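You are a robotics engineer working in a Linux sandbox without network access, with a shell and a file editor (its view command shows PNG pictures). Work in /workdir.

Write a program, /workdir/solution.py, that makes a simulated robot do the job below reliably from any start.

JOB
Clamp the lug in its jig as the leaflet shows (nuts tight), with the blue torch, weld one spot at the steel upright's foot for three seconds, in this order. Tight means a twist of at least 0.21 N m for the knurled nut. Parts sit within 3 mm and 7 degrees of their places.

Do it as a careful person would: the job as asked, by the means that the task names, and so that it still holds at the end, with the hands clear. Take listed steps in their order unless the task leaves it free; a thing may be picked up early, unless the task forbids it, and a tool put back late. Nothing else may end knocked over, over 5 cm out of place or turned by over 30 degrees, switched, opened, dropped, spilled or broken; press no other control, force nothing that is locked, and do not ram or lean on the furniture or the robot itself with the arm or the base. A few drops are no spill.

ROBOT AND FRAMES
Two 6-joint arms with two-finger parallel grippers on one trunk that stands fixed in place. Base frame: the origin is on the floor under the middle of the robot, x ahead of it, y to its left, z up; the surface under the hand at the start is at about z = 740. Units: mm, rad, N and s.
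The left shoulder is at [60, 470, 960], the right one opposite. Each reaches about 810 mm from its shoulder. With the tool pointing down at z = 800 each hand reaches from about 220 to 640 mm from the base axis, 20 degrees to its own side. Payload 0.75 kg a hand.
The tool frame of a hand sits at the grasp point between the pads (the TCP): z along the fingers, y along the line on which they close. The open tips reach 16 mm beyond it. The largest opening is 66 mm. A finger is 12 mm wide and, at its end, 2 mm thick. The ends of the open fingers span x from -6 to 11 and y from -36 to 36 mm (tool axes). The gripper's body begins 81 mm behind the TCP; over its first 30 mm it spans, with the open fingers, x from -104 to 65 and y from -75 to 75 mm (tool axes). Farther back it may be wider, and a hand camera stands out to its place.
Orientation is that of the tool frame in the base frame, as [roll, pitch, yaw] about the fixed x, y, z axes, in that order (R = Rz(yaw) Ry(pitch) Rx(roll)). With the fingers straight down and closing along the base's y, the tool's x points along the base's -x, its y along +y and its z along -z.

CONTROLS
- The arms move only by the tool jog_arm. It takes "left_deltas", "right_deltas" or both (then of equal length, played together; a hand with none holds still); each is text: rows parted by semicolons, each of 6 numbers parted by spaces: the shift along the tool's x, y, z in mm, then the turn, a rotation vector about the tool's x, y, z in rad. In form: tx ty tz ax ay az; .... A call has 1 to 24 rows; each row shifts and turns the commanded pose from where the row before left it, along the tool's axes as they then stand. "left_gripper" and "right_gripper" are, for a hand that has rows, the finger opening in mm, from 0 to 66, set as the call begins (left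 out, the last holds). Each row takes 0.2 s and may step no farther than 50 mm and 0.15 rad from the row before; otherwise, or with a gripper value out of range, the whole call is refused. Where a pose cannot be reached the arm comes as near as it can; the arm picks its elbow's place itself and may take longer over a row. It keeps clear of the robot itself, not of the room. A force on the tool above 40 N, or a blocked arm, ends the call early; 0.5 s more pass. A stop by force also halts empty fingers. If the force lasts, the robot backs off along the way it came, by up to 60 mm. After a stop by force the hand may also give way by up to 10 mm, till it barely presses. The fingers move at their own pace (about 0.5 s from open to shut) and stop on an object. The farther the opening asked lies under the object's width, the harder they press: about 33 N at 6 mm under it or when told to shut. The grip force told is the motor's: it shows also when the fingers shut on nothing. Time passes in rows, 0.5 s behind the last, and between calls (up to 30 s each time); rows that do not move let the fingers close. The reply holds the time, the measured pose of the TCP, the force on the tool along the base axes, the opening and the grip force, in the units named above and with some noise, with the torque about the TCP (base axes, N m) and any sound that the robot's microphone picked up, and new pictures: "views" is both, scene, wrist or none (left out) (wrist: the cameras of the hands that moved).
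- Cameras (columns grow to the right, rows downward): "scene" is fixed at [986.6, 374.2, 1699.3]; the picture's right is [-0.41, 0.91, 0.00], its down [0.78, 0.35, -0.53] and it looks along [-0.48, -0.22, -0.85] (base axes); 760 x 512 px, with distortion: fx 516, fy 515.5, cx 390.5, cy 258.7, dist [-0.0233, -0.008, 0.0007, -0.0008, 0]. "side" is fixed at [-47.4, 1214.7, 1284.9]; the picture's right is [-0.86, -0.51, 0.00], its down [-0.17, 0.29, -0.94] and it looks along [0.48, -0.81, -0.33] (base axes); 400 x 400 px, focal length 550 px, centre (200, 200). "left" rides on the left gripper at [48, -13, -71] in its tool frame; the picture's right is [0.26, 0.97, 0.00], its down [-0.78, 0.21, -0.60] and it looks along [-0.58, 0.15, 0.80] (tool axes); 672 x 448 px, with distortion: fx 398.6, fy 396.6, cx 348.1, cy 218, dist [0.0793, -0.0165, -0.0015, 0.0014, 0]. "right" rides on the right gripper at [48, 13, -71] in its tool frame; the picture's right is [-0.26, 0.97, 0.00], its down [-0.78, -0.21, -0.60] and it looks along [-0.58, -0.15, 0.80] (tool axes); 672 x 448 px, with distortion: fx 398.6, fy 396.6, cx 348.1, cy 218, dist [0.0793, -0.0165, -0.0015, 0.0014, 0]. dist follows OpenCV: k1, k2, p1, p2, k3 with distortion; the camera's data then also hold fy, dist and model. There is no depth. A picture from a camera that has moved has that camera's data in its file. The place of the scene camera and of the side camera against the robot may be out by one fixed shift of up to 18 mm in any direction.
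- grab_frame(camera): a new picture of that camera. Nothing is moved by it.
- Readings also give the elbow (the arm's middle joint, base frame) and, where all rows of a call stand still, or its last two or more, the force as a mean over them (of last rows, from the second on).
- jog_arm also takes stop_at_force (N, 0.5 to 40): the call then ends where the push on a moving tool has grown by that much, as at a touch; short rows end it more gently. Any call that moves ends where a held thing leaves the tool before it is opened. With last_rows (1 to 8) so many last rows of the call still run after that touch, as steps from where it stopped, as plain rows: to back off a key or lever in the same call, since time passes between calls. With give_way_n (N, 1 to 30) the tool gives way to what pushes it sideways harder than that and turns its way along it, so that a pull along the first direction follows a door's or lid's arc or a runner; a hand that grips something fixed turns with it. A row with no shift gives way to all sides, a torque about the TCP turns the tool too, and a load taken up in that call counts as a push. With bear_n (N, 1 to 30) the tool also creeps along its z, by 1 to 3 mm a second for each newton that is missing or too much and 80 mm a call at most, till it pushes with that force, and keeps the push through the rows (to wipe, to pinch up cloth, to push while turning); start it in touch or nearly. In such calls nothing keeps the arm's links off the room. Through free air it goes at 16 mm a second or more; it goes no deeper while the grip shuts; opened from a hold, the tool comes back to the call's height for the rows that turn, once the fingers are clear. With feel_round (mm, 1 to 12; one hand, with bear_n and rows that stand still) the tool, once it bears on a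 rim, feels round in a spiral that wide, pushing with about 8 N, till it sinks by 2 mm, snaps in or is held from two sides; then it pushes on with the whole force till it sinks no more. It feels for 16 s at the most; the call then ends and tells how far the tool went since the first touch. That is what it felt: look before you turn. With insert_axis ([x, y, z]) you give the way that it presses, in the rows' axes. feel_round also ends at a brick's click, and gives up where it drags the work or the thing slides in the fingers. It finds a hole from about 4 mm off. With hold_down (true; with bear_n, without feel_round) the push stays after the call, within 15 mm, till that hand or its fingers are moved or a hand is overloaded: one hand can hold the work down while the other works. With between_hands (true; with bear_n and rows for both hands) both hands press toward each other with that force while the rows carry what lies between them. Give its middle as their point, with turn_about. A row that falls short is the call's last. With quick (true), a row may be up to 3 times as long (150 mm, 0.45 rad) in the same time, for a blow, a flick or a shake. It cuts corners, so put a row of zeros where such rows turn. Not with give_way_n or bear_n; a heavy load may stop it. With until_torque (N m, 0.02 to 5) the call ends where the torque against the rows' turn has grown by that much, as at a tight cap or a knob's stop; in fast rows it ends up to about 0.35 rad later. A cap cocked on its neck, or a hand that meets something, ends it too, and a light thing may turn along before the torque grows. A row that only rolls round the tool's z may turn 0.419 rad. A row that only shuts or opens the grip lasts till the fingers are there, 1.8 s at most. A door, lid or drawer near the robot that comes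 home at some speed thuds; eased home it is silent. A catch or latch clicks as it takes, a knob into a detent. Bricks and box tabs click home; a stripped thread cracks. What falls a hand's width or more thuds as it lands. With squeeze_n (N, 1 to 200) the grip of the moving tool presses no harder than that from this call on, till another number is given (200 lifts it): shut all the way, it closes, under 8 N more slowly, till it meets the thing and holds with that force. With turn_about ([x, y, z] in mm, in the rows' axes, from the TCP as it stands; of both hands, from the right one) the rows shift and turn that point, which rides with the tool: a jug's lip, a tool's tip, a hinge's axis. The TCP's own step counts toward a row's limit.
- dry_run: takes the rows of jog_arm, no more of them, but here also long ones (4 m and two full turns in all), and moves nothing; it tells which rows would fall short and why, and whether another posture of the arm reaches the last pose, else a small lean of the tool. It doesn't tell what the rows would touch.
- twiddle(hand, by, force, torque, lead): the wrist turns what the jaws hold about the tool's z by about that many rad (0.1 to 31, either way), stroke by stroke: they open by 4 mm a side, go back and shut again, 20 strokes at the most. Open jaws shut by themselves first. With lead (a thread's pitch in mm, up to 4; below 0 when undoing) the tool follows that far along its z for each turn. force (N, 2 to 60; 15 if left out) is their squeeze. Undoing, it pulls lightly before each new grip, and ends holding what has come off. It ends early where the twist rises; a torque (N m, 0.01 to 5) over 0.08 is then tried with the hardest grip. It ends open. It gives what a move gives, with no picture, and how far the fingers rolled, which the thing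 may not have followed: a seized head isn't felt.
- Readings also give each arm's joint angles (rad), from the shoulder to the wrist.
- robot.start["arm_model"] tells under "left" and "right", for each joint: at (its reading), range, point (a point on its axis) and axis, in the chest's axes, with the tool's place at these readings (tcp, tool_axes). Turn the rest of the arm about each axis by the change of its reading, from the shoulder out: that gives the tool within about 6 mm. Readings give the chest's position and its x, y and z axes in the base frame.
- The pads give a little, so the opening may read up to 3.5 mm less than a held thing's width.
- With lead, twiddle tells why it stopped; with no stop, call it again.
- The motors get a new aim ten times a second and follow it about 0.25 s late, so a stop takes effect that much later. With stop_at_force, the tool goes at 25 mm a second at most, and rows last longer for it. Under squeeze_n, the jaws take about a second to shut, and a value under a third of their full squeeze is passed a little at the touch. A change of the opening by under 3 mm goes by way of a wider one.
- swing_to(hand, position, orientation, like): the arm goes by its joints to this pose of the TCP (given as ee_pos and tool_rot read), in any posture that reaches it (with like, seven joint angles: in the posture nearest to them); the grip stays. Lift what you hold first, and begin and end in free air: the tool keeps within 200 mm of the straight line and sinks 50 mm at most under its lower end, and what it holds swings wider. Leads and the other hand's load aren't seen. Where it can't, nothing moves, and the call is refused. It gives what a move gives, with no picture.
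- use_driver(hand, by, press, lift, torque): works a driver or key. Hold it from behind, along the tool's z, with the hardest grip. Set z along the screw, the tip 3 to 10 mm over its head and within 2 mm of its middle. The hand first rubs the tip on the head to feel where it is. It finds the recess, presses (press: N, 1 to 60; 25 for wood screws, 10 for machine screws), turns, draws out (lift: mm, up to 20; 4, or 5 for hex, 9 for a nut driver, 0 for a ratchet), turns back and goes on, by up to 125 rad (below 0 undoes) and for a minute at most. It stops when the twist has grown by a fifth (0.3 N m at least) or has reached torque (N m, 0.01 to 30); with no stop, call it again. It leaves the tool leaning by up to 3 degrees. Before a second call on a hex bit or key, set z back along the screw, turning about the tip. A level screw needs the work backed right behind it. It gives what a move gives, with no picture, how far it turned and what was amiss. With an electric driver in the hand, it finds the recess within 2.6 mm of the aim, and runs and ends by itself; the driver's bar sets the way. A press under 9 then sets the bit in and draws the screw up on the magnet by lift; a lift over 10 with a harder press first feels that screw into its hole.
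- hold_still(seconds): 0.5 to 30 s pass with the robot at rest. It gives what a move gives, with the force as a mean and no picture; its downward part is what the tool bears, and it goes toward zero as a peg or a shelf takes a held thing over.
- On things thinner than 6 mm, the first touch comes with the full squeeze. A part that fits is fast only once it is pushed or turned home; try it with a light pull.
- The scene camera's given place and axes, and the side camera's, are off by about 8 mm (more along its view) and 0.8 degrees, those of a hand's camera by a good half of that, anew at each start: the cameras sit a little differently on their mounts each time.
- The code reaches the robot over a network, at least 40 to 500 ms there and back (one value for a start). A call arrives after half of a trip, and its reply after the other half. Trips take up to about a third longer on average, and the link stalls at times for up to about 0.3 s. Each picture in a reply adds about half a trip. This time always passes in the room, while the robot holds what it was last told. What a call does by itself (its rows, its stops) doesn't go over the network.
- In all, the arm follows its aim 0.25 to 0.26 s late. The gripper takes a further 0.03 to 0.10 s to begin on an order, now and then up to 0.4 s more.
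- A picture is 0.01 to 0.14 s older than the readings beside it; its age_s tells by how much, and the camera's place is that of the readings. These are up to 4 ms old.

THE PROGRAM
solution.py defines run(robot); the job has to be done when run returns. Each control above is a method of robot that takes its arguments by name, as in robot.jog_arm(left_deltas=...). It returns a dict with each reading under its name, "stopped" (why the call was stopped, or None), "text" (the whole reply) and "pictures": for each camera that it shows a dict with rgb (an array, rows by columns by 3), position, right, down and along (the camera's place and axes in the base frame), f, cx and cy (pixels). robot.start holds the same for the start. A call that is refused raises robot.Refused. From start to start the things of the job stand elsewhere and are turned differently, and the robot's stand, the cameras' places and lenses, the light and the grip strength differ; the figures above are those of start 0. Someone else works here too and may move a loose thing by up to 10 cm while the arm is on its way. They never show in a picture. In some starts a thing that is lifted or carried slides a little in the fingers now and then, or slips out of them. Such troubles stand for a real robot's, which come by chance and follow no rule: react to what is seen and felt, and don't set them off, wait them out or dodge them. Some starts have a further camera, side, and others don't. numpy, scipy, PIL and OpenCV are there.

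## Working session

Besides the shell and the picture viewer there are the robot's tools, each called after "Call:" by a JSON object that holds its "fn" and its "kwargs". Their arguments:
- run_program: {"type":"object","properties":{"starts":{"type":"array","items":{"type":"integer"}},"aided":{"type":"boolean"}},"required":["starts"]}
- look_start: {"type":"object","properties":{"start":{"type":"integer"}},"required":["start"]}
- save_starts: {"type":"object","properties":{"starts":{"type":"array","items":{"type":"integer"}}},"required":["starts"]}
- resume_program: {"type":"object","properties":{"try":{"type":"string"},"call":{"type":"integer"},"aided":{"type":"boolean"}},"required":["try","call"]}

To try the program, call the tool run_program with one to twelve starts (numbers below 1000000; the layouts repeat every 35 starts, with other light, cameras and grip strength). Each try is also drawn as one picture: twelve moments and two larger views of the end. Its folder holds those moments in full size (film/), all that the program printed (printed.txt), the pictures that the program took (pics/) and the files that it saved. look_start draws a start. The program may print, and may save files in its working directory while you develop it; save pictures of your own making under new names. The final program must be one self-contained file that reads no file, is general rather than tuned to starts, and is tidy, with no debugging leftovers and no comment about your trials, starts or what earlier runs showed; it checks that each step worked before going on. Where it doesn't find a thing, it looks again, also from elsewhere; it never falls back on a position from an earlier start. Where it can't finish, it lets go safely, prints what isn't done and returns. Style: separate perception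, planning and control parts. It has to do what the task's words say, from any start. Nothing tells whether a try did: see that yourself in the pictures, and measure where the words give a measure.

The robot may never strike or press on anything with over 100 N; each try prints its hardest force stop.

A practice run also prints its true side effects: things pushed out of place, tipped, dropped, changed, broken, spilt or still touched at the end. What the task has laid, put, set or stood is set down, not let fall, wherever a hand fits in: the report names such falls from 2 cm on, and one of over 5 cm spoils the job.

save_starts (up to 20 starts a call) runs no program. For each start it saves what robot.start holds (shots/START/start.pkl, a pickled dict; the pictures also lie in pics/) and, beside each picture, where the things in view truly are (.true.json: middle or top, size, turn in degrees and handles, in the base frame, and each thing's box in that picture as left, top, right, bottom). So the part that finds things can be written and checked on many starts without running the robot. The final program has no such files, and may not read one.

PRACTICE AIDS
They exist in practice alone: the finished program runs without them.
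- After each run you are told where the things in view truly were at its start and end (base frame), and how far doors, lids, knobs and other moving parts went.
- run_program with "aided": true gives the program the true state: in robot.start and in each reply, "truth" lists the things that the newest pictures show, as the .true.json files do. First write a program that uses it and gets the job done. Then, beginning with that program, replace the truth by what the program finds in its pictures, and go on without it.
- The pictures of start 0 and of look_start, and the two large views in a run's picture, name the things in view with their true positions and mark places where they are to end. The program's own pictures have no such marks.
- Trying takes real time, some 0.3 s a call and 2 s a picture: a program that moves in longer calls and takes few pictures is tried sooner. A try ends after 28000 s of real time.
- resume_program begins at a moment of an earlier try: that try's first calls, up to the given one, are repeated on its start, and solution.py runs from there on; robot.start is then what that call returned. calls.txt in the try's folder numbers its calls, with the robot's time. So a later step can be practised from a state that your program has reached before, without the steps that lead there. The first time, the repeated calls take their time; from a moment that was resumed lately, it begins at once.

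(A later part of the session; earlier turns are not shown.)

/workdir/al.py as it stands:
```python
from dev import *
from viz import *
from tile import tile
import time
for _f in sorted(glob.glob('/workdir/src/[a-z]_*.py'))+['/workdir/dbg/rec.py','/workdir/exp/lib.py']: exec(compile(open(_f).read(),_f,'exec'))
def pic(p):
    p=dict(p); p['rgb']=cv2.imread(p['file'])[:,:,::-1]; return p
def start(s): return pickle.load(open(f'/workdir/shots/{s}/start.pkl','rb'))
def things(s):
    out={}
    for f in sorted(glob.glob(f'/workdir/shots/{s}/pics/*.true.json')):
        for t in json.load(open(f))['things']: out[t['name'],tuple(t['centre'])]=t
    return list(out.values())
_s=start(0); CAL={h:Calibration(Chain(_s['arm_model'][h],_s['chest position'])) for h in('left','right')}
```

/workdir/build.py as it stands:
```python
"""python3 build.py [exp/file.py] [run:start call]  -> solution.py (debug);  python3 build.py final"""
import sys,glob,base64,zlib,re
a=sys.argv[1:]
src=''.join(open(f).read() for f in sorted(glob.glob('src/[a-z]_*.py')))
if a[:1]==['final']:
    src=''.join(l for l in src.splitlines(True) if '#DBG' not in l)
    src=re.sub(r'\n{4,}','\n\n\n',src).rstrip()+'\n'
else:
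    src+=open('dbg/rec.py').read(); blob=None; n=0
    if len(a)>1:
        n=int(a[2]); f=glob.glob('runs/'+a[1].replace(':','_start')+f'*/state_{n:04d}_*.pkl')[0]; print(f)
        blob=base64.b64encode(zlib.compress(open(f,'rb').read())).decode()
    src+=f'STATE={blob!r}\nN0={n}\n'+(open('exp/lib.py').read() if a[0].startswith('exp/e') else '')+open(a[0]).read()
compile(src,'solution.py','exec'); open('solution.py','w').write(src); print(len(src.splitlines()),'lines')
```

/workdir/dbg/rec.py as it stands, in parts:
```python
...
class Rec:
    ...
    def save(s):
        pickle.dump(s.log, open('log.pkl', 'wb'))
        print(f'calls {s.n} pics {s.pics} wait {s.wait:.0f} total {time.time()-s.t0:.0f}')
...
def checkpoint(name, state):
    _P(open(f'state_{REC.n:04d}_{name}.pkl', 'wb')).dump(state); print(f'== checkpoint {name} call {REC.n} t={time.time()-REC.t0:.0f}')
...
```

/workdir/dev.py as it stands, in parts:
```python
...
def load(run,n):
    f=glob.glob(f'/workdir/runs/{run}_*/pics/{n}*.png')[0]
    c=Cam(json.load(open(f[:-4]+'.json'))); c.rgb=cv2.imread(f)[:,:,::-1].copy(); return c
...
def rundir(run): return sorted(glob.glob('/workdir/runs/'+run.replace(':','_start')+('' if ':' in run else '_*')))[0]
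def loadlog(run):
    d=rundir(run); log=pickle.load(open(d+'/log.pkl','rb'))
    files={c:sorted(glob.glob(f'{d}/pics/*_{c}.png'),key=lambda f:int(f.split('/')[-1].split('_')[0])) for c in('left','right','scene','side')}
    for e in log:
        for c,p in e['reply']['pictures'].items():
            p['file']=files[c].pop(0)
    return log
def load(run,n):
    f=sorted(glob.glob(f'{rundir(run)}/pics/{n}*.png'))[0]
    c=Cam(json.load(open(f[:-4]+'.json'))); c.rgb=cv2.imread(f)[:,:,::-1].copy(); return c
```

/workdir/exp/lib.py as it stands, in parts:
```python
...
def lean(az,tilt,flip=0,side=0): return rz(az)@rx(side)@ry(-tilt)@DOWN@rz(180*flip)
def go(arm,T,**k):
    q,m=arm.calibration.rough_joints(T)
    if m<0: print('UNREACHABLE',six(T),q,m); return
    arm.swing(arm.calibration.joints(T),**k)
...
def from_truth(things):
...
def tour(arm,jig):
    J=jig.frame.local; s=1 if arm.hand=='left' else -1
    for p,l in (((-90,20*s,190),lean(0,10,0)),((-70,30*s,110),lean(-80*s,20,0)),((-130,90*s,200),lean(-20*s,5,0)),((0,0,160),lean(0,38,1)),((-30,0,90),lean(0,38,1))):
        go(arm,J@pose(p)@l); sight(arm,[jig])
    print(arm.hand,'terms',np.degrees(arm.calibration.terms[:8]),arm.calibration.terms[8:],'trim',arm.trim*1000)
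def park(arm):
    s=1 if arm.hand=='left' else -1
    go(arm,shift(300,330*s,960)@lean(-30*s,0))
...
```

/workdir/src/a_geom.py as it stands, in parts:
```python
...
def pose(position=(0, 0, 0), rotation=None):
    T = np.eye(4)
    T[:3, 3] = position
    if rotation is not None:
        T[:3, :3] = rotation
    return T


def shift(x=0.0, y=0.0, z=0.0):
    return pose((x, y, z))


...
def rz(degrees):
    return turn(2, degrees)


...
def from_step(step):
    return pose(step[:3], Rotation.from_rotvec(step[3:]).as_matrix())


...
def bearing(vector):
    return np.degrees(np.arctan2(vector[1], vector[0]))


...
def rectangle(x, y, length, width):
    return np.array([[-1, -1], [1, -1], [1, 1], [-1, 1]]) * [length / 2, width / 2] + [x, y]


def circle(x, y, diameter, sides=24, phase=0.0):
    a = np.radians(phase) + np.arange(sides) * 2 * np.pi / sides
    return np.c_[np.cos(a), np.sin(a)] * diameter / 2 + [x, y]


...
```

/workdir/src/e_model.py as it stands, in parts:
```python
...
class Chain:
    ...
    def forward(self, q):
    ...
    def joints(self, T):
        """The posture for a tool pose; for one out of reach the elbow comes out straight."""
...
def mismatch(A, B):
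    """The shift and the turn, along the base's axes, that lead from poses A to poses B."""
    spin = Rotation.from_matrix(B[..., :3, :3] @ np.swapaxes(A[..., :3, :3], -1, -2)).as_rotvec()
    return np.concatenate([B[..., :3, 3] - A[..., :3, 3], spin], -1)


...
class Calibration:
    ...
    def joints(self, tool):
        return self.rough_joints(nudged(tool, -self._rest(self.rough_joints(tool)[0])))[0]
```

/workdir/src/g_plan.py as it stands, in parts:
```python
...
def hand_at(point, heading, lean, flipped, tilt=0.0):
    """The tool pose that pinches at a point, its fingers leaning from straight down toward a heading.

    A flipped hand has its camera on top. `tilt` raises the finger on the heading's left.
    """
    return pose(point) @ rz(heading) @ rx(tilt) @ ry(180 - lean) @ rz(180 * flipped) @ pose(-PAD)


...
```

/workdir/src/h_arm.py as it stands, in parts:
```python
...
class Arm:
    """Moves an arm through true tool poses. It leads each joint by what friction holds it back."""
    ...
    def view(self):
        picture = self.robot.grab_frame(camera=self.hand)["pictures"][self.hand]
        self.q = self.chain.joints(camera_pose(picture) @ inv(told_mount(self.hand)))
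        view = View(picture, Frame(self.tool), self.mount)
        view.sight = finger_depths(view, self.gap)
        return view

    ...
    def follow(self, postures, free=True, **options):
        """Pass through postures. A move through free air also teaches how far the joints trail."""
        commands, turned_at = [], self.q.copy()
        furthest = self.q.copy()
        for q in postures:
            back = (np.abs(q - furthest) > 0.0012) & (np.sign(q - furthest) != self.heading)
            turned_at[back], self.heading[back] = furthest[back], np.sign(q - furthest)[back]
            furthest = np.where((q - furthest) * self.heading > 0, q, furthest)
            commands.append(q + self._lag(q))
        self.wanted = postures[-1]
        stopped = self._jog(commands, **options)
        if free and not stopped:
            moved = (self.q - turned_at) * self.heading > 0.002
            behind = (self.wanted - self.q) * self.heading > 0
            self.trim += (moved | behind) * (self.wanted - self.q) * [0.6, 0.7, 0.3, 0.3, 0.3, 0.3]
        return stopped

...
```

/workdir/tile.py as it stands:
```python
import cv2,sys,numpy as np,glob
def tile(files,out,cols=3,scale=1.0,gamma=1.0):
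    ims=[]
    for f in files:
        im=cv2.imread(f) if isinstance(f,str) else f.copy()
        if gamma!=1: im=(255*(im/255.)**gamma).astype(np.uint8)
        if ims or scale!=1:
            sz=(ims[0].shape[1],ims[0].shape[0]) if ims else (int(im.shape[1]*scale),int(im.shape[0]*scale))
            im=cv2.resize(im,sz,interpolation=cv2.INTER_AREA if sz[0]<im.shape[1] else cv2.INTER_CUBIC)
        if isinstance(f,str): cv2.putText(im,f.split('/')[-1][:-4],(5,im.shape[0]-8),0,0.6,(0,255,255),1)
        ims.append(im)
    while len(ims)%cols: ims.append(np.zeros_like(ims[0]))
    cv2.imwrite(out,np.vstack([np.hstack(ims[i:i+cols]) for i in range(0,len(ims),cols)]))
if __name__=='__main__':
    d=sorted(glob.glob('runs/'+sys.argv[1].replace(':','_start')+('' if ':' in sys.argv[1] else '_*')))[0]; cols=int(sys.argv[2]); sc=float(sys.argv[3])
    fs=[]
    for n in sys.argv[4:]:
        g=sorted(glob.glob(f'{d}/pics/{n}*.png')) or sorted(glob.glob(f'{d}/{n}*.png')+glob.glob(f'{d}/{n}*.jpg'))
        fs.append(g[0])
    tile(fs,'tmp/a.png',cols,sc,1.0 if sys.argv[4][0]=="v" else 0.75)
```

```bash
cd /workdir; cat > tmp/f.py <<'E'
from al import *
logs=[e for run,a,b in(('006:17',0,68),('007:17',69,158),('008:17',159,999)) for e in pickle.load(open(rundir(run)+'/log.pkl','rb')) if a<=e['n']<=b]
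def rd(r,h): return pose(r[h+'_ee_pos'],Rotation.from_euler('xyz',r[h+'_tool_rot']).as_matrix())
h='right'; C=rd(logs[0]['reply'],h); t=0
for e in logs[1:]:
    if h+'_deltas' in e['args']:
        rows=e['args'][h+'_deltas'].split(';')
        for row in rows: C=C@from_step(np.array(row.split(),float))
        r=e['reply']; T=rd(r,h); R=rz(-bearing(T[:3,3]-[60,-470,0]))[:3,:3]; m=mismatch(T,C)
        if e['n']<200: print(e['n'],len(rows),'%.1f'%(r['time']-t),R@m[:3],np.degrees(R@m[3:]),R@r[h+'_force'],[k for k in e['args'] if 'delt' not in k])
    t=e['reply'].get('time',t)
print(logs[-4]['reply']['text'])
E
python3 - < tmp/f.py
```

```text
2 8 2.1 [ 3.5   3.21 -1.09] [-0.39 -0.49  0.21] [-9.54 -1.74 -0.7 ] []
4 15 4.8 [ 1.39 -3.8   9.01] [-0.25 -0.87  0.11] [ 8.68  0.87 -2.2 ] []
6 12 3.9 [-1.37  2.38  5.56] [-0.33 -0.25 -0.08] [ 7.17 -0.69  0.1 ] []
8 24 6.0 [2.49 3.12 1.05] [-0.34 -0.28  1.08] [-8.68 -1.27 -0.4 ] []
9 4 1.4 [1.79 4.38 0.49] [-0.49 -0.28  0.75] [-6.47 -0.9   0.4 ] []
11 5 2.2 [-2.5   3.37 -6.06] [-0.03  0.37  0.65] [1.52 0.44 2.1 ] []
13 24 5.9 [-2.29 -2.62  1.68] [-0.53  0.02 -0.54] [4.37 0.9  1.1 ] []
14 2 1.0 [-1.23 -1.99  0.61] [-0.62  0.26 -0.7 ] [ 4.77  1.04 -0.1 ] []
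134 1 0.8 [-0.73 -1.   -0.92] [-0.56  0.57  0.25] [3.07 1.11 0.9 ] []
135 8 2.1 [ 3.06  1.75 -1.65] [-0.29 -0.38  0.79] [-4.51 -0.61 -0.3 ] ['right_gripper']
137 4 1.8 [-4.33 -3.29 -5.11] [-0.23  0.62  0.01] [ 1.35 -0.02  2.1 ] []
139 4 1.7 [-1.51 -3.57 -3.25] [-0.27  0.36 -0.03] [-0.23  0.73  1.6 ] ['right_gripper']
140 7 2.0 [-4.89 -2.7  -5.57] [-0.24  0.88 -0.25] [0.88 0.37 0.7 ] []
141 4 1.4 [-4.23 -2.06 -4.26] [-0.29  0.69 -0.24] [-0.06  0.22  2.  ] []
142 1 0.7 [0.87 2.21 5.27] [-0.22 -0.92  0.49] [ 2.16 -1.56 -2.7 ] []
143 1 0.8 [-0.53  2.78  3.81] [-0.21 -0.22  0.55] [ 4.47  1.12 -2.6 ] []
144 1 0.7 [ 0.93  1.82 -2.89] [-0.29  0.11  0.13] [-4.6   0.11  1.7 ] []
145 1 0.8 [4.98 1.67 6.33] [-0.23 -1.14  0.18] [-0.46 -0.53 -2.1 ] []
146 2 1.2 [4.48 1.63 5.93] [-0.24 -1.03  0.18] [ 2.39 -0.31  0.1 ] ['right_gripper']
147 5 1.5 [ 5.13 -1.77  7.24] [-0.42 -1.2  -0.17] [ 0.41 -0.17 -4.5 ] []
148 4 1.4 [5.62 1.5  8.33] [-0.3  -1.36  0.21] [ 0.42 -0.03 -3.7 ] []
149 8 2.2 [1.78 2.19 0.39] [-0.14 -0.24  0.17] [-12.56  -1.58  -1.6 ] []
150 6 1.8 [-2.58 -2.95 -5.61] [-0.21  0.32  0.16] [0.26 0.52 0.9 ] []
152 9 2.8 [ 1.56  4.22 12.07] [-0.18 -1.28  0.26] [ 9.98 -0.47 -1.8 ] []
154 4 1.9 [-0.08 -2.48 -0.04] [ 0.03 -0.48  0.08] [-5.91 -0.16  0.1 ] []
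155 3 1.2 [-1.98 -2.39  0.89] [ 0.1   0.11 -0.02] [10.76 -0.23  4.2 ] []
156 3 1.1 [-2.04 -2.3  -1.1 ] [-0.07  0.28 -0.13] [10.8   1.21  5.  ] []
157 3 1.2 [-2.04 -2.29 -3.1 ] [-0.05  0.04 -0.57] [-2.94  0.17  4.8 ] []
159 22 5.1 [ 2.07 -2.17 13.4 ] [-0.06 -1.53 -0.58] [-2.13  1.49 -7.9 ] []
160 24 5.3 [ 0.97  4.28 12.65] [-0.08 -0.98  1.11] [13.13 -1.64 -1.7 ] ['right_gripper']
162 23 5.8 [ 1.06 -1.85 11.14] [-0.04 -1.76 -0.38] [9.41 0.28 2.1 ] ['squeeze_n', 'until_torque', 'right_gripper']
163 24 5.4 [-0.79  4.11 13.81] [ 0.12 -1.05  0.84] [12.98  0.49 -2.5 ] ['right_gripper']
164 23 5.5 [ 0.94 -1.14 14.55] [-0.06 -1.81 -0.68] [ 6.53  0.72 -3.  ] ['squeeze_n', 'until_torque', 'right_gripper']
165 23 5.2 [-1.12  4.77 13.65] [-0.08 -1.31  0.97] [13.67 -1.17 -0.8 ] ['right_gripper']
167 23 6.1 [ 0.49 -0.44 13.11] [-0.02 -1.84 -0.3 ] [ 9.81 -0.51  0.1 ] ['squeeze_n', 'until_torque', 'right_gripper']
168 23 5.2 [-1.99  5.07 12.95] [-0.26 -1.31  1.01] [13.3   0.35 -2.1 ] ['right_gripper']
169 23 5.1 [-0.6   1.55 13.27] [ 0.14 -1.84 -0.49] [ 1.89  0.02 -3.7 ] ['squeeze_n', 'until_torque', 'right_gripper']
170 23 5.2 [-2.58  5.71 13.31] [ 0.06 -1.11  0.86] [13.4  -0.18 -1.5 ] ['right_gripper']
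172 23 5.9 [-1.69  3.54 11.07] [ 0.15 -1.51 -0.02] [-1.2  -0.54 -2.3 ] ['squeeze_n', 'until_torque', 'right_gripper']
173 23 5.3 [-3.65  4.97 13.41] [-0.1  -1.12  0.8 ] [13.25  0.42 -2.3 ] ['right_gripper']
174 23 5.2 [-1.92  0.86 13.38] [ 0.18 -1.47 -0.52] [ 8.48 -0.28 -0.4 ] ['squeeze_n', 'until_torque', 'right_gripper']
175 22 5.0 [-4.08  5.35 14.02] [-0.19 -1.32  1.1 ] [12.72 -0.61 -1.1 ] ['right_gripper']
177 23 5.8 [-2.7   1.54 13.66] [ 0.26 -1.57 -0.49] [ 7.91  0.07 -1.2 ] ['squeeze_n', 'until_torque', 'right_gripper']
178 22 4.9 [-4.62  5.09 13.91] [-0.06 -1.37  1.09] [13.46 -0.87 -2.6 ] ['right_gripper']
179 24 5.4 [-3.18  1.33 13.45] [ 0.24 -1.5  -0.3 ] [8.6  0.28 0.2 ] ['squeeze_n', 'until_torque', 'right_gripper']
180 22 5.0 [-5.15  4.6  13.21] [ 0.03 -1.25  1.11] [ 6.77 -0.88 -1.9 ] ['right_gripper']
182 23 5.8 [-4.15  1.38 10.8 ] [ 0.1  -1.36 -0.18] [ 9.87 -0.21 -0.1 ] ['squeeze_n', 'until_torque', 'right_gripper']
183 22 5.0 [-5.53  4.62 13.3 ] [ 0.04 -0.95  0.95] [13.36  0.25 -0.8 ] ['right_gripper']
184 24 5.5 [-4.58 -0.4  11.8 ] [ 0.19 -1.33 -0.48] [ 3.92  0.36 -0.8 ] ['squeeze_n', 'until_torque', 'right_gripper']
185 23 5.2 [-5.93  4.84 12.89] [ 0.12 -1.06  0.94] [11.15 -1.1  -1.6 ] ['right_gripper']
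187 23 5.7 [-5.39 -0.57 11.11] [ 0.04 -1.48 -0.44] [ 7.85 -0.22  2.4 ] ['squeeze_n', 'until_torque', 'right_gripper']
188 23 5.2 [-5.29  3.92 14.61] [-0.09 -1.56  0.83] [-0.87 -0.3  -2.2 ] ['right_gripper']
189 23 7.1 [-4.95 -0.53 15.48] [ 0.12 -1.73 -0.65] [ 5.    0.34 -4.5 ] ['squeeze_n', 'until_torque', 'right_gripper']
190 23 5.2 [-6.66  4.59 14.58] [-0.   -1.32  1.  ] [14.07 -0.12 -1.6 ] ['right_gripper']
192 23 6.2 [-5.92  0.96 12.46] [ 0.14 -1.35 -0.86] [-4.39 -0.56 -6.7 ] ['squeeze_n', 'until_torque', 'right_gripper']
193 22 5.0 [-7.65  3.97 14.48] [ 0.04 -1.18  0.94] [12.33  0.2  -1.6 ] ['right_gripper']
194 23 6.0 [-9.39 12.62 12.98] [ 0.53 -0.43  0.69] [ 2.61 -1.74 -1.1 ] ['squeeze_n', 'until_torque', 'right_gripper']
195 22 4.9 [-7.58  4.58 13.6 ] [ 0.1  -1.15  1.14] [13.14 -0.34 -1.9 ] ['right_gripper']
197 24 7.2 [-10.31  17.72   9.33] [ 0.82 -0.13  1.09] [13.51 -3.13 -3.7 ] ['squeeze_n', 'until_torque', 'right_gripper']
198 22 5.0 [-6.68  4.22 14.85] [-0.08 -1.44  0.71] [ 7.89 -0.42 -3.  ] ['right_gripper']
199 23 7.9 [-9.19  8.19 12.73] [ 0.51 -0.94  0.14] [ 8.03 -1.66 -1.4 ] ['squeeze_n', 'until_torque', 'right_gripper']
time: 491.2
left_ee_pos: [296.7, 325.9, 962.0]
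left_tool_rot: [-3.047, 0.025, 2.646]
left_force: [0.5, 0.5, 0.4]
left_moment: [0.0, -0.02, -0.04]
left_finger_gap: 65.6
left_finger_force: 0.2
left_joint angles: [0.478, -0.225, 0.0, 2.154, 0.103, 1.192, -0.056]
left_elbow: [51.9, 474.1, 1266.2]
right_ee_pos: [367.4, 30.0, 804.7]
right_tool_rot: [-3.1, -0.019, -1.016]
right_force: [2.2, 4.3, -2.8]
right_moment: [0.02, -0.07, -0.04]
right_finger_gap: 40.0
right_finger_force: 0.1
right_joint angles: [1.031, 1.026, 0.0, 0.747, -0.037, 1.34, -1.087]
right_elbow: [208.0, -223.1, 1064.0]
right joints allow a turn about the tool's z of: [4.014, -1.92]
chest position: [-0.0, 0.1, 960.1]
chest axes: [[1.0, 0.0, 0.0], [0.0, 1.0, 0.0], [0.0, 0.0, 1.0]]
```

```bash
cd /workdir; cat > tmp/f.py <<'E'
from al import *
import matplotlib; matplotlib.use('Agg'); import matplotlib.pyplot as plt
logs=[e for run,a,b in(('006:17',0,68),('007:17',69,158),('008:17',159,999)) for e in pickle.load(open(rundir(run)+'/log.pkl','rb')) if a<=e['n']<=b]
def rd(r,h): return pose(r[h+'_ee_pos'],Rotation.from_euler('xyz',r[h+'_tool_rot']).as_matrix())
fig,ax=plt.subplots(3,6,figsize=(20,10))
for row,(h,logs) in enumerate((('left',loadlog('005:17')),('left',logs),('right',logs))):
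    ch=CAL[h].chain; C=rd(logs[0]['reply'],h); D=[]
    for e in logs[1:]:
        if h+'_deltas' in e['args']:
            for x in e['args'][h+'_deltas'].split(';'): C=C@from_step(np.array(x.split(),float))
            r=e['reply']; T=rd(r,h); q=ch.joints(T); Jt=mismatch(ch.forward(q),ch.forward(q+np.eye(6)*1e-4))*1e4; Jt[:,:3]/=1000
            D.append(np.r_[1000*(ch.joints(C)-q),-Jt@np.r_[r[h+'_force'],r[h+'_moment']]])
    D=np.array(D)
    for j in range(6): ax[row,j].scatter(D[:,j],D[:,6+j],c=np.arange(len(D)),s=9,cmap='jet'); ax[row,j].grid()
plt.tight_layout(); plt.savefig('tmp/a.png',dpi=85)
E
python3 - < tmp/f.py
```

```text
Traceback (most recent call last):
  File "<stdin>", line 2, in <module>
ModuleNotFoundError: No module named 'matplotlib'
```

View /workdir/tmp/a.png

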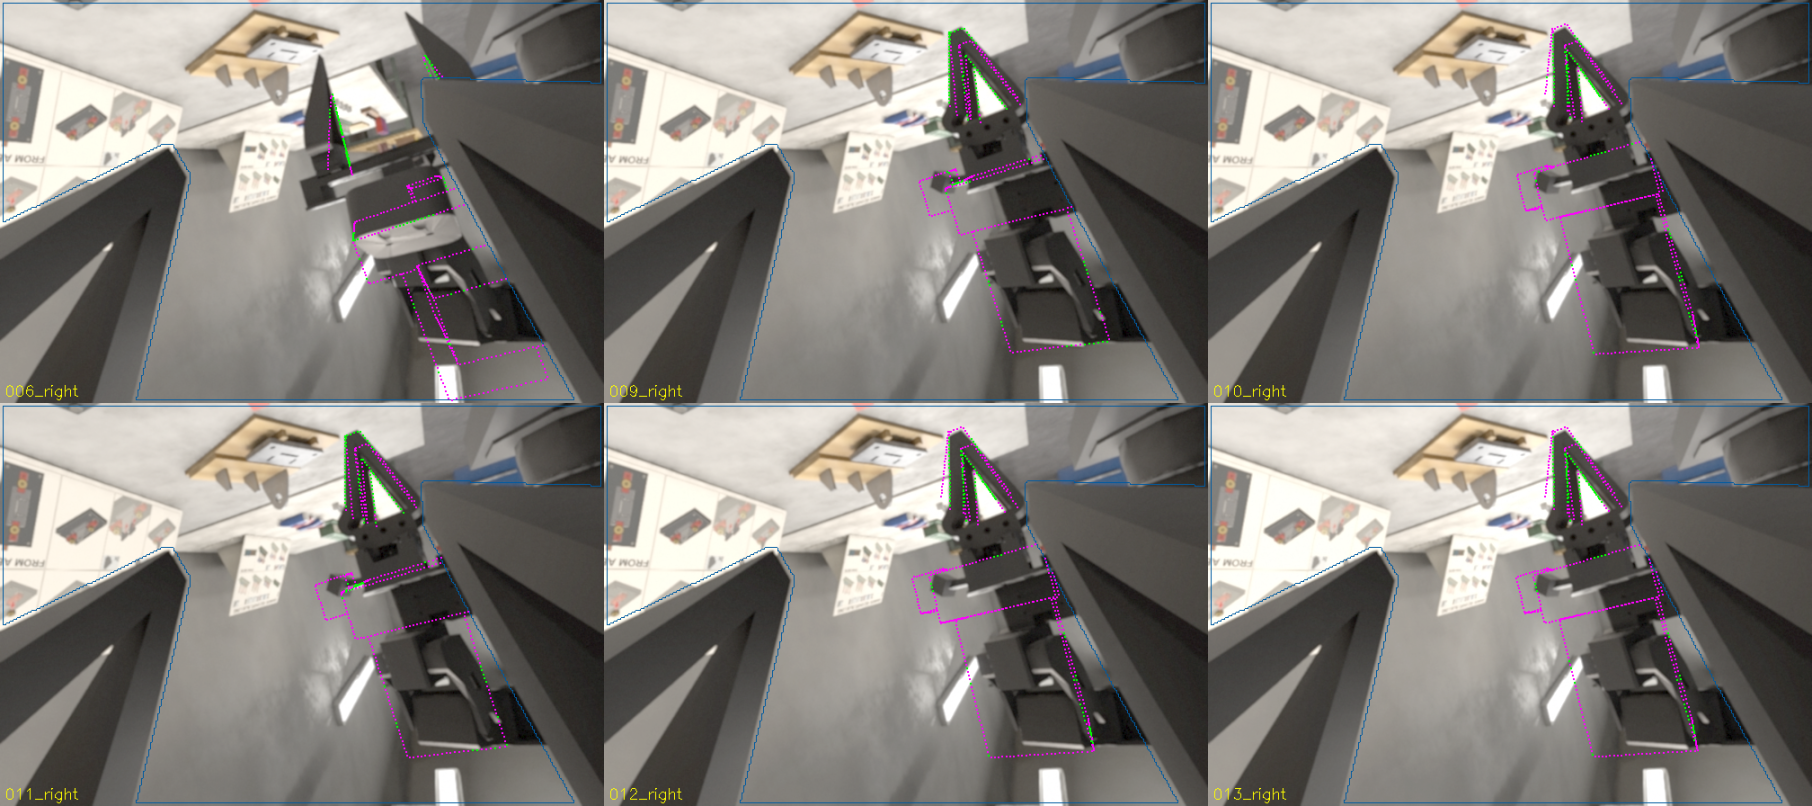

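```bash
cd /workdir; cat >> viz.py <<'E'
def scatter(x,y,w=260,h=230):
    im=np.full((h,w,3),255,np.uint8); x=np.array(x); y=np.array(y)
    X=lambda v:int(10+(w-20)*(v-x.min())/(np.ptp(x)+1e-9)); Y=lambda v:int(h-22-(h-32)*(v-y.min())/(np.ptp(y)+1e-9))
    cv2.line(im,(X(0),0),(X(0),h),(200,200,200)); cv2.line(im,(0,Y(0)),(w,Y(0)),(200,200,200)); cv2.rectangle(im,(0,0),(w-1,h-1),(0,0,0))
    cs=cv2.applyColorMap(np.linspace(0,255,len(x)).astype(np.uint8),cv2.COLORMAP_JET)[:,0]
    for a,b,c in zip(x,y,cs): cv2.circle(im,(X(a),Y(b)),2,tuple(int(k) for k in c),-1)
    cv2.putText(im,'x %.1f..%.1f  y %.2f..%.2f'%(x.min(),x.max(),y.min(),y.max()),(4,h-5),0,.42,(0,0,0)); return im
E
sed -i '/matplotlib/d; /^fig/c ims=[]' tmp/f.py; sed -i 's/    for j in range(6): ax.*/    ims+=[scatter(D[:,j],D[:,6+j]) for j in range(6)]/; s/^plt.*/tile(ims,"tmp\/a.png",6)/' tmp/f.py; python3 - < tmp/f.py && echo ok
```

```text
ok
```

View /workdir/tmp/a.png

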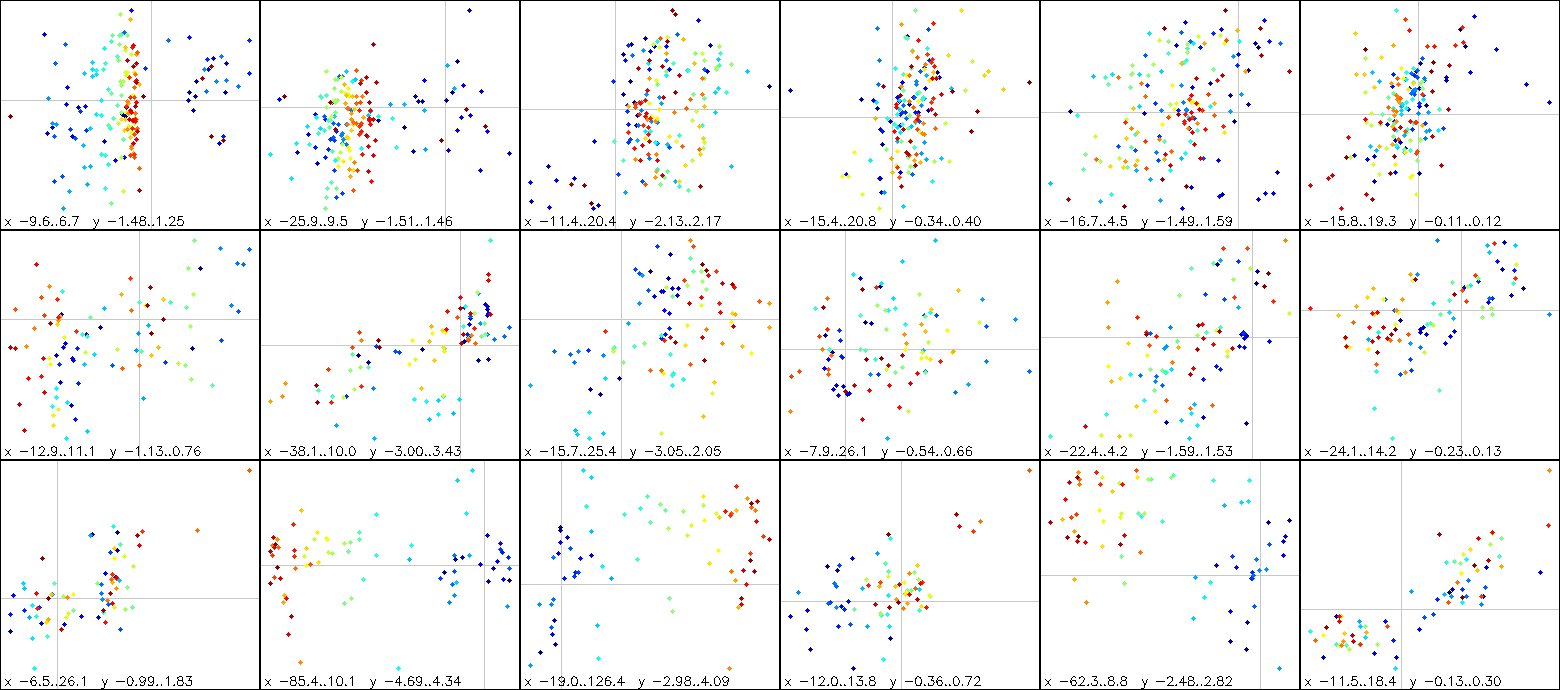

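```bash
cd /workdir; sed -i 's/\* \[0.6, 0.7, 0.3, 0.3, 0.3, 0.3\]/* 0.6/' src/h_arm.py
cat > exp/e6.py <<'E'
def run(robot):
    r=Rec(robot); print(time.time()%10000)
    try:
        L=Arm(r,'left'); R=Arm(r,'right')
        go(L,shift(290,560,1020)@lean(20,0)); go(R,shift(250,-650,1020)@lean(-40,0))
        r.grab_frame(camera='scene'); W=from_truth(r.start['truth']); jig=W['jig'][0]; J=jig.frame.local
        park(R); tour(R,jig); c=np.array([*W['torch'][:2],0]); W['views']=[]
        for p,h,l,f in (((0,0,950),0,36,1),((0,-50,870),0,30,1),((0,70,860),0,30,1),((0,0,900),0,0,0),((-60,-50,850),0,20,0),((-60,70,810),0,25,0),((-70,80,790),0,45,0),((-110,-20,830),0,45,0),((-70,-60,820),0,45,0),((-70,-60,900),40,15,0),((0,-90,880),90,0,0),((0,30,860),90,0,0),((0,-90,880),-90,0,0)):
            go(R,hand_at(c+p,h,l,f)); R.view(); W['views'].append((r.n,R.tool))
        checkpoint('torch',(L,R,W))
    except Exception: traceback.print_exc()
    finally: r.save(); print(time.time()%10000)
E
python3 build.py exp/e6.py
```

```text
935 lines
```

Call:
{"fn": "run_program", "kwargs": {"starts": [2,9,10,6], "aided": true}}

```text
start 2: the program ran to its end; ended at 74 s after 40 calls; force stops 0; side effects: none; picture: runs/009_start2/film.png
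truly, at the start (base frame, mm): slotted plate middle [530.0, 316.0, 764.0], turned -82.0 degrees; steel upright middle [615.0, 389.0, 785.0], turned 8.0 degrees; gusset middle [624.0, 329.0, 771.0], turned -82.0 degrees; strap clamp middle [574.0, 165.0, 746.0], turned -158.0 degrees; gusset middle [633.0, 270.0, 771.0], turned -82.0 degrees; strap clamp middle [489.0, 80.0, 746.0], turned 160.0 degrees; knurled nut middle [344.0, -206.0, 749.0], turned 81.0 degrees; knurled nut middle [298.0, -400.0, 749.0], turned 177.0 degrees; blue torch middle [465.0, -361.0, 796.0], turned -90.0 degrees; blue torch trigger middle [465.0, -360.0, 835.0], slid to -0.0 (shut 0.0, open 5.0)
truly, at the end (base frame, mm): slotted plate middle [530.0, 316.0, 764.0], turned -82.0 degrees; steel upright middle [615.0, 389.0, 785.0], turned 8.0 degrees; gusset middle [624.0, 329.0, 771.0], turned -82.0 degrees; strap clamp middle [574.0, 165.0, 746.0], turned -158.0 degrees; gusset middle [633.0, 270.0, 771.0], turned -82.0 degrees; strap clamp middle [489.0, 80.0, 746.0], turned 160.0 degrees; knurled nut middle [344.0, -206.0, 749.0], turned 81.0 degrees; knurled nut middle [298.0, -400.0, 749.0], turned 177.0 degrees; blue torch middle [465.0, -361.0, 796.0], turned -90.0 degrees; blue torch trigger middle [465.0, -360.0, 835.0], slid to -0.0 (shut 0.0, open 5.0); blue torch hose middle [619.0, -511.0, 756.0]; tack welder switch middle [819.0, -500.0, 851.0], turned to 90.0 degrees (shut 0.0, open 90.0)
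truly, parts that move: blue torch trigger slides from 0 (shut) to 5 (open) mm: -0 at the start, -0 to -0 on the way, -0 at the end; tack welder switch turns from 0 (shut) to 90 (open) degrees: 90 at the start, 90 to 90 on the way, 90 at the end
8088.780529975891
6 right jig doubt 16.3 2.80 moved [-0.7  -2.32  0.74 -0.06  0.33  2.35] sup 0.88 225 sd [0.55 0.88 0.51 0.27 0.14 0.08] 0.8s
8 right jig doubt 2.6 0.52 moved [ 0.89 -0.56  0.08 -0.17 -0.02  0.04] sup 0.77 361 sd [0.2  0.21 0.26 0.13 0.08 0.07] 0.6s
10 right jig doubt 1.1 0.24 moved [-0.64 -1.43  3.38  0.11  0.47  0.08] sup 0.76 400 sd [0.39 0.73 0.8  0.23 0.13 0.07] 0.4s
13 right jig doubt 1.5 0.37 moved [ 0.52 -0.38  0.12  0.05 -0.    0.18] sup 0.91 473 sd [0.42 0.48 0.13 0.18 0.13 0.04] 0.4s
15 right jig doubt 0.7 0.23 moved [-0.82  0.19  1.17 -0.2  -0.52 -0.24] sup 0.79 318 sd [0.26 0.26 0.17 0.17 0.14 0.07] 0.3s
right terms [-0.01 -0.16 -0.11  0.53  0.21 -2.6   0.06  0.04] [ 0.89 -3.2   0.1   0.37 -0.1  -0.09] trim [-1.5   1.42  3.7  -2.7  -2.95  3.7 ]
UNREACHABLE [ 387.22 -281.    802.02    0.    135.      0.  ] [ 0.8   0.54  2.23 -1.95  0.57  2.68] -0.04951550507947422
UNREACHABLE [ 347.22 -381.    842.02    0.    135.      0.  ] [ 0.57  0.19  2.56 -2.22  0.49  2.74] -0.31698016261693684
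UNREACHABLE [ 387.22 -421.    832.02    0.    135.      0.  ] [ 0.28  0.29  2.49 -2.69  0.44  2.96] -0.7867435789651998
== checkpoint torch call 40 t=74
calls 40 pics 23 wait 70 total 74
8163.054276943207

start 9: the program ran to its end; ended at 71 s after 40 calls; force stops 1, the hardest at 40 N; side effects: none; picture: runs/009_start9/film.png
truly, at the start (base frame, mm): slotted plate middle [491.0, 432.0, 764.0], turned -121.0 degrees; steel upright middle [603.0, 435.0, 785.0], turned -31.0 degrees; gusset middle [573.0, 383.0, 771.0], turned -121.0 degrees; strap clamp middle [456.0, 208.0, 746.0], turned -33.0 degrees; gusset middle [543.0, 331.0, 771.0], turned -121.0 degrees; strap clamp middle [535.0, 187.0, 746.0], turned 109.0 degrees; knurled nut middle [400.0, -100.0, 749.0], turned -173.0 degrees; knurled nut middle [430.0, -233.0, 749.0], turned -32.0 degrees; blue torch middle [565.0, -261.0, 796.0], turned -90.0 degrees; blue torch trigger middle [565.0, -260.0, 835.0], slid to -0.0 (shut 0.0, open 5.0)
truly, at the end (base frame, mm): slotted plate middle [491.0, 432.0, 764.0], turned -121.0 degrees; steel upright middle [603.0, 435.0, 785.0], turned -31.0 degrees; gusset middle [573.0, 383.0, 771.0], turned -121.0 degrees; strap clamp middle [456.0, 208.0, 746.0], turned -33.0 degrees; gusset middle [543.0, 331.0, 771.0], turned -121.0 degrees; strap clamp middle [535.0, 187.0, 746.0], turned 109.0 degrees; knurled nut middle [400.0, -100.0, 749.0], turned -173.0 degrees; knurled nut middle [430.0, -233.0, 749.0], turned -32.0 degrees; blue torch middle [565.0, -261.0, 796.0], turned -90.0 degrees; blue torch trigger middle [565.0, -260.0, 835.0], slid to -0.0 (shut 0.0, open 5.0); blue torch hose middle [719.0, -411.0, 756.0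]; tack welder switch middle [919.0, -400.0, 851.0], turned to 90.0 degrees (shut 0.0, open 90.0); slotted board middle [534.0, 406.0, 750.0], turned -121.0 degrees
truly, parts that move: blue torch trigger slides from 0 (shut) to 5 (open) mm: -0 at the start, -0 to -0 on the way, -0 at the end; tack welder switch turns from 0 (shut) to 90 (open) degrees: 90 at the start, 90 to 90 on the way, 90 at the end
8090.810744047165
   STOP right stopped in row 22 (right hand): the force on the tool passed its limit at 40 N (the readings are from after the stop); the commanded pose is now the measured one []
UNREACHABLE [455.  -1. 930.  -0. 170.  -0.] [ 0.92  1.3   0.   -0.14  1.74  0.88] -0.3
5 right jig doubt 14.6 2.88 moved [ 5.31 -9.23  3.24 -2.08  0.41  2.69] sup 0.88 141 sd [6.22 3.69 4.92 0.36 0.48 0.57] 0.8s
7 right jig doubt 9.5 0.75 moved [-0.92  2.91  1.84 -0.3  -0.03  0.15] sup 0.77 378 sd [0.2  0.2  0.26 0.12 0.09 0.08] 0.6s
9 right jig doubt 1.1 0.29 moved [-0.61 -1.24  4.01 -0.05  0.63  0.09] sup 0.78 420 sd [0.39 0.67 0.77 0.22 0.13 0.07] 0.4s
UNREACHABLE [545.    19.   900.   170.19   0.    58.6 ] [ 0.92  1.41  0.   -0.5   1.31 -2.17] -0.3
10 right jig doubt 0.8 0.20 moved [ 0.58 -0.39  2.36 -0.08  0.36  0.07] sup 0.78 420 sd [0.38 0.65 0.75 0.21 0.13 0.07] 0.4s
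13 right jig doubt 1.5 0.38 moved [-0.84  0.45 -0.42  0.41 -0.07  0.34] sup 0.85 311 sd [0.16 0.21 0.12 0.14 0.1  0.05] 0.3s
right terms [ 0.8  -0.29  0.2  -2.05  1.05 -0.65  0.1  -0.01] [ 3.12  0.28 -0.    0.25 -0.49  0.03] trim [  3.27  -4.63 -24.49  16.45   7.9    3.24]
UNREACHABLE [ 487.22 -321.    832.02    0.    135.      0.  ] [ 0.47  0.53  2.02 -1.92  0.34  2.34] -0.01711996759460055
== checkpoint torch call 40 t=70
calls 40 pics 23 wait 66 total 70
8160.794355869293

start 10: the program ran to its end; ended at 81 s after 41 calls; force stops 0; side effects: none; picture: runs/009_start10/film.png
truly, at the start (base frame, mm): slotted plate middle [511.0, 381.0, 764.0], turned -117.0 degrees; steel upright middle [623.0, 391.0, 785.0], turned -27.0 degrees; gusset middle [597.0, 337.0, 771.0], turned -117.0 degrees; strap clamp middle [490.0, 146.0, 746.0], turned -47.0 degrees; gusset middle [569.0, 284.0, 771.0], turned -117.0 degrees; strap clamp middle [656.0, 155.0, 746.0], turned 14.0 degrees; knurled nut middle [343.0, -355.0, 749.0], turned 151.0 degrees; knurled nut middle [357.0, -493.0, 749.0], turned -8.0 degrees; blue torch middle [515.0, -311.0, 796.0], turned -90.0 degrees; blue torch trigger middle [515.0, -310.0, 835.0], slid to -0.0 (shut 0.0, open 5.0); slotted board middle [556.0, 359.0, 750.0], turned -117.0 degrees
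truly, at the end (base frame, mm): slotted plate middle [511.0, 381.0, 764.0], turned -117.0 degrees; steel upright middle [623.0, 391.0, 785.0], turned -27.0 degrees; gusset middle [597.0, 337.0, 771.0], turned -117.0 degrees; strap clamp middle [490.0, 146.0, 746.0], turned -47.0 degrees; gusset middle [569.0, 284.0, 771.0], turned -117.0 degrees; strap clamp middle [656.0, 155.0, 746.0], turned 14.0 degrees; knurled nut middle [343.0, -355.0, 749.0], turned 151.0 degrees; knurled nut middle [357.0, -493.0, 749.0], turned -8.0 degrees; blue torch middle [515.0, -311.0, 796.0], turned -90.0 degrees; blue torch trigger middle [515.0, -310.0, 835.0], slid to -0.0 (shut 0.0, open 5.0); blue torch hose middle [669.0, -461.0, 756.0]; tack welder switch middle [869.0, -450.0, 851.0], turned to 90.0 degrees (shut 0.0, open 90.0); slotted board middle [556.0, 359.0, 750.0], turned -117.0 degrees
truly, parts that move: blue torch trigger slides from 0 (shut) to 5 (open) mm: -0 at the start, -0 to -0 on the way, -0 at the end; tack welder switch turns from 0 (shut) to 90 (open) degrees: 90 at the start, 90 to 90 on the way, 90 at the end
8088.7530953884125
6 right jig doubt 16.9 2.77 moved [-4.49  9.57  2.45  0.7  -4.4   0.14] sup 0.90 188 sd [0.75 1.33 0.67 0.38 0.2  0.13] 0.7s
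8 right jig doubt 3.1 0.63 moved [-1.47 -2.05 -1.52 -0.29 -0.41 -0.01] sup 0.78 362 sd [0.22 0.21 0.28 0.13 0.09 0.08] 0.5s
10 right jig doubt 1.1 0.25 moved [-0.35 -1.77  4.25 -0.02  0.42 -0.01] sup 0.78 392 sd [0.41 0.75 0.84 0.24 0.13 0.08] 0.4s
13 right jig doubt 1.4 0.35 moved [-0.24 -0.25  0.2   0.23 -0.13  0.07] sup 0.91 469 sd [0.42 0.46 0.14 0.18 0.13 0.04] 0.3s
15 right jig doubt 0.7 0.23 moved [-0.51  0.05 -0.27  0.04  0.    0.02] sup 0.87 345 sd [0.22 0.23 0.14 0.15 0.11 0.05] 0.3s
right terms [ 1.51 -0.12  0.12 -3.65 -2.99  2.42  0.21 -0.07] [-9.71 -1.66  0.01  0.4  -0.15  0.06] trim [ 0.72 -1.67  6.03 -2.8  -2.84  2.07]
UNREACHABLE [ 397.22 -331.    842.02    0.    135.      0.  ] [ 0.57  0.35  2.29 -1.92  0.5   2.43] -0.01789309007437434
UNREACHABLE [ 437.22 -371.    832.02    0.    135.      0.  ] [ 0.36  0.42  2.23 -2.25  0.43  2.59] -0.35379469964065846
== checkpoint torch call 41 t=79
calls 41 pics 23 wait 75 total 79
8167.856149435043

start 6: the program ran to its end; ended at 77 s after 42 calls; force stops 0; side effects: none; picture: runs/009_start6/film.png
truly, at the start (base frame, mm): slotted plate middle [484.0, 395.0, 764.0], turned -89.0 degrees; steel upright middle [577.0, 458.0, 785.0], turned 1.0 degrees; gusset middle [580.0, 398.0, 771.0], turned -89.0 degrees; strap clamp middle [398.0, 182.0, 746.0], turned 28.0 degrees; gusset middle [581.0, 338.0, 771.0], turned -89.0 degrees; strap clamp middle [578.0, 183.0, 746.0], turned -6.0 degrees; knurled nut middle [335.0, -316.0, 749.0], turned 113.0 degrees; knurled nut middle [405.0, -465.0, 749.0], turned -58.0 degrees; blue torch middle [515.0, -261.0, 796.0], turned -90.0 degrees; blue torch trigger middle [515.0, -260.0, 835.0], slid to -0.0 (shut 0.0, open 5.0); slotted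 board middle [534.0, 397.0, 750.0], turned -89.0 degrees
truly, at the end (base frame, mm): slotted plate middle [484.0, 395.0, 764.0], turned -89.0 degrees; steel upright middle [577.0, 458.0, 785.0], turned 1.0 degrees; gusset middle [580.0, 398.0, 771.0], turned -89.0 degrees; strap clamp middle [398.0, 182.0, 746.0], turned 28.0 degrees; gusset middle [581.0, 338.0, 771.0], turned -89.0 degrees; strap clamp middle [578.0, 183.0, 746.0], turned -6.0 degrees; knurled nut middle [335.0, -316.0, 749.0], turned 113.0 degrees; knurled nut middle [405.0, -465.0, 749.0], turned -58.0 degrees; blue torch middle [515.0, -261.0, 796.0], turned -90.0 degrees; blue torch trigger middle [515.0, -260.0, 835.0], slid to -0.0 (shut 0.0, open 5.0); blue torch hose middle [669.0, -411.0, 756.0]; tack welder switch middle [869.0, -400.0, 851.0], turned to 90.0 degrees (shut 0.0, open 90.0); slotted board middle [534.0, 397.0, 750.0], turned -89.0 degrees
truly, parts that move: blue torch trigger slides from 0 (shut) to 5 (open) mm: -0 at the start, -0 to -0 on the way, -0 at the end; tack welder switch turns from 0 (shut) to 90 (open) degrees: 90 at the start, 90 to 90 on the way, 90 at the end
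8089.503095626831
   STOP right stopped in row 21 (right hand): the arm was blocked (hand on something outside); the commanded pose is now the measured one []
6 right jig doubt 17.9 2.84 moved [-0.72 -3.22  2.28 -0.49  0.57  1.18] sup 0.88 217 sd [0.53 0.88 0.5  0.28 0.14 0.09] 0.8s
8 right jig doubt 2.4 0.53 moved [ 0.19 -4.23  1.26 -0.46  0.5   0.  ] sup 0.67 375 sd [0.23 0.22 0.3  0.14 0.1  0.09] 0.3s
10 right jig doubt 1.1 0.27 moved [ 0.13  0.05  3.92 -0.16  0.34  0.12] sup 0.78 391 sd [0.4  0.77 0.81 0.24 0.13 0.07] 0.4s
13 right jig doubt 1.5 0.39 moved [ 1.75  0.88  0.71 -0.12 -0.2  -0.09] sup 0.91 468 sd [0.41 0.46 0.13 0.18 0.13 0.04] 0.4s
15 right jig doubt 0.7 0.24 moved [-0.09  0.92  0.13 -0.13 -0.03  0.05] sup 0.85 301 sd [0.23 0.21 0.15 0.15 0.13 0.06] 0.3s
right terms [ 0.05 -1.06  1.21  0.23  0.16 -1.11  0.17  0.04] [ 3.65 -1.83  0.19  0.96  0.2  -0.34] trim [  6.22  -8.86 -34.03  26.58  13.71  -6.28]
UNREACHABLE [ 437.22 -321.    832.02    0.    135.      0.  ] [ 0.57  0.46  2.17 -2.01  0.43  2.49] -0.10643100596505883
== checkpoint torch call 42 t=73
calls 42 pics 23 wait 70 total 73
8162.9735724925995
```

```bash
cd /workdir; for d in runs/009*; do head -1 $d/printed.txt; tail -2 $d/printed.txt; done
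```

```text
8088.7530953884125
calls 41 pics 23 wait 75 total 79
8167.856149435043
8088.780529975891
calls 40 pics 23 wait 70 total 74
8163.054276943207
8089.503095626831
calls 42 pics 23 wait 70 total 73
8162.9735724925995
8090.810744047165
calls 40 pics 23 wait 66 total 70
8160.794355869293
```

```bash
cd /workdir; python3 - <<'E'
from al import *
tile([sorted(glob.glob(f'runs/009_start{s}/pics/*scene.png'))[1] for s in (9,6,2,10)],'tmp/a.png',2,1,.7)
for s in (9,6):
    log=loadlog(f'009:{s}')
    print([(e['reply']['right_ee_pos'],e['reply']['right_tool_rot']) for e in log if e['reply']['stopped']])
E
```

```text
[([336.3, -569.1, 1022.8], [3.077, -0.01, 2.71])]
[([317.3, -568.9, 1027.4], [3.077, 0.0, 2.712])]
```

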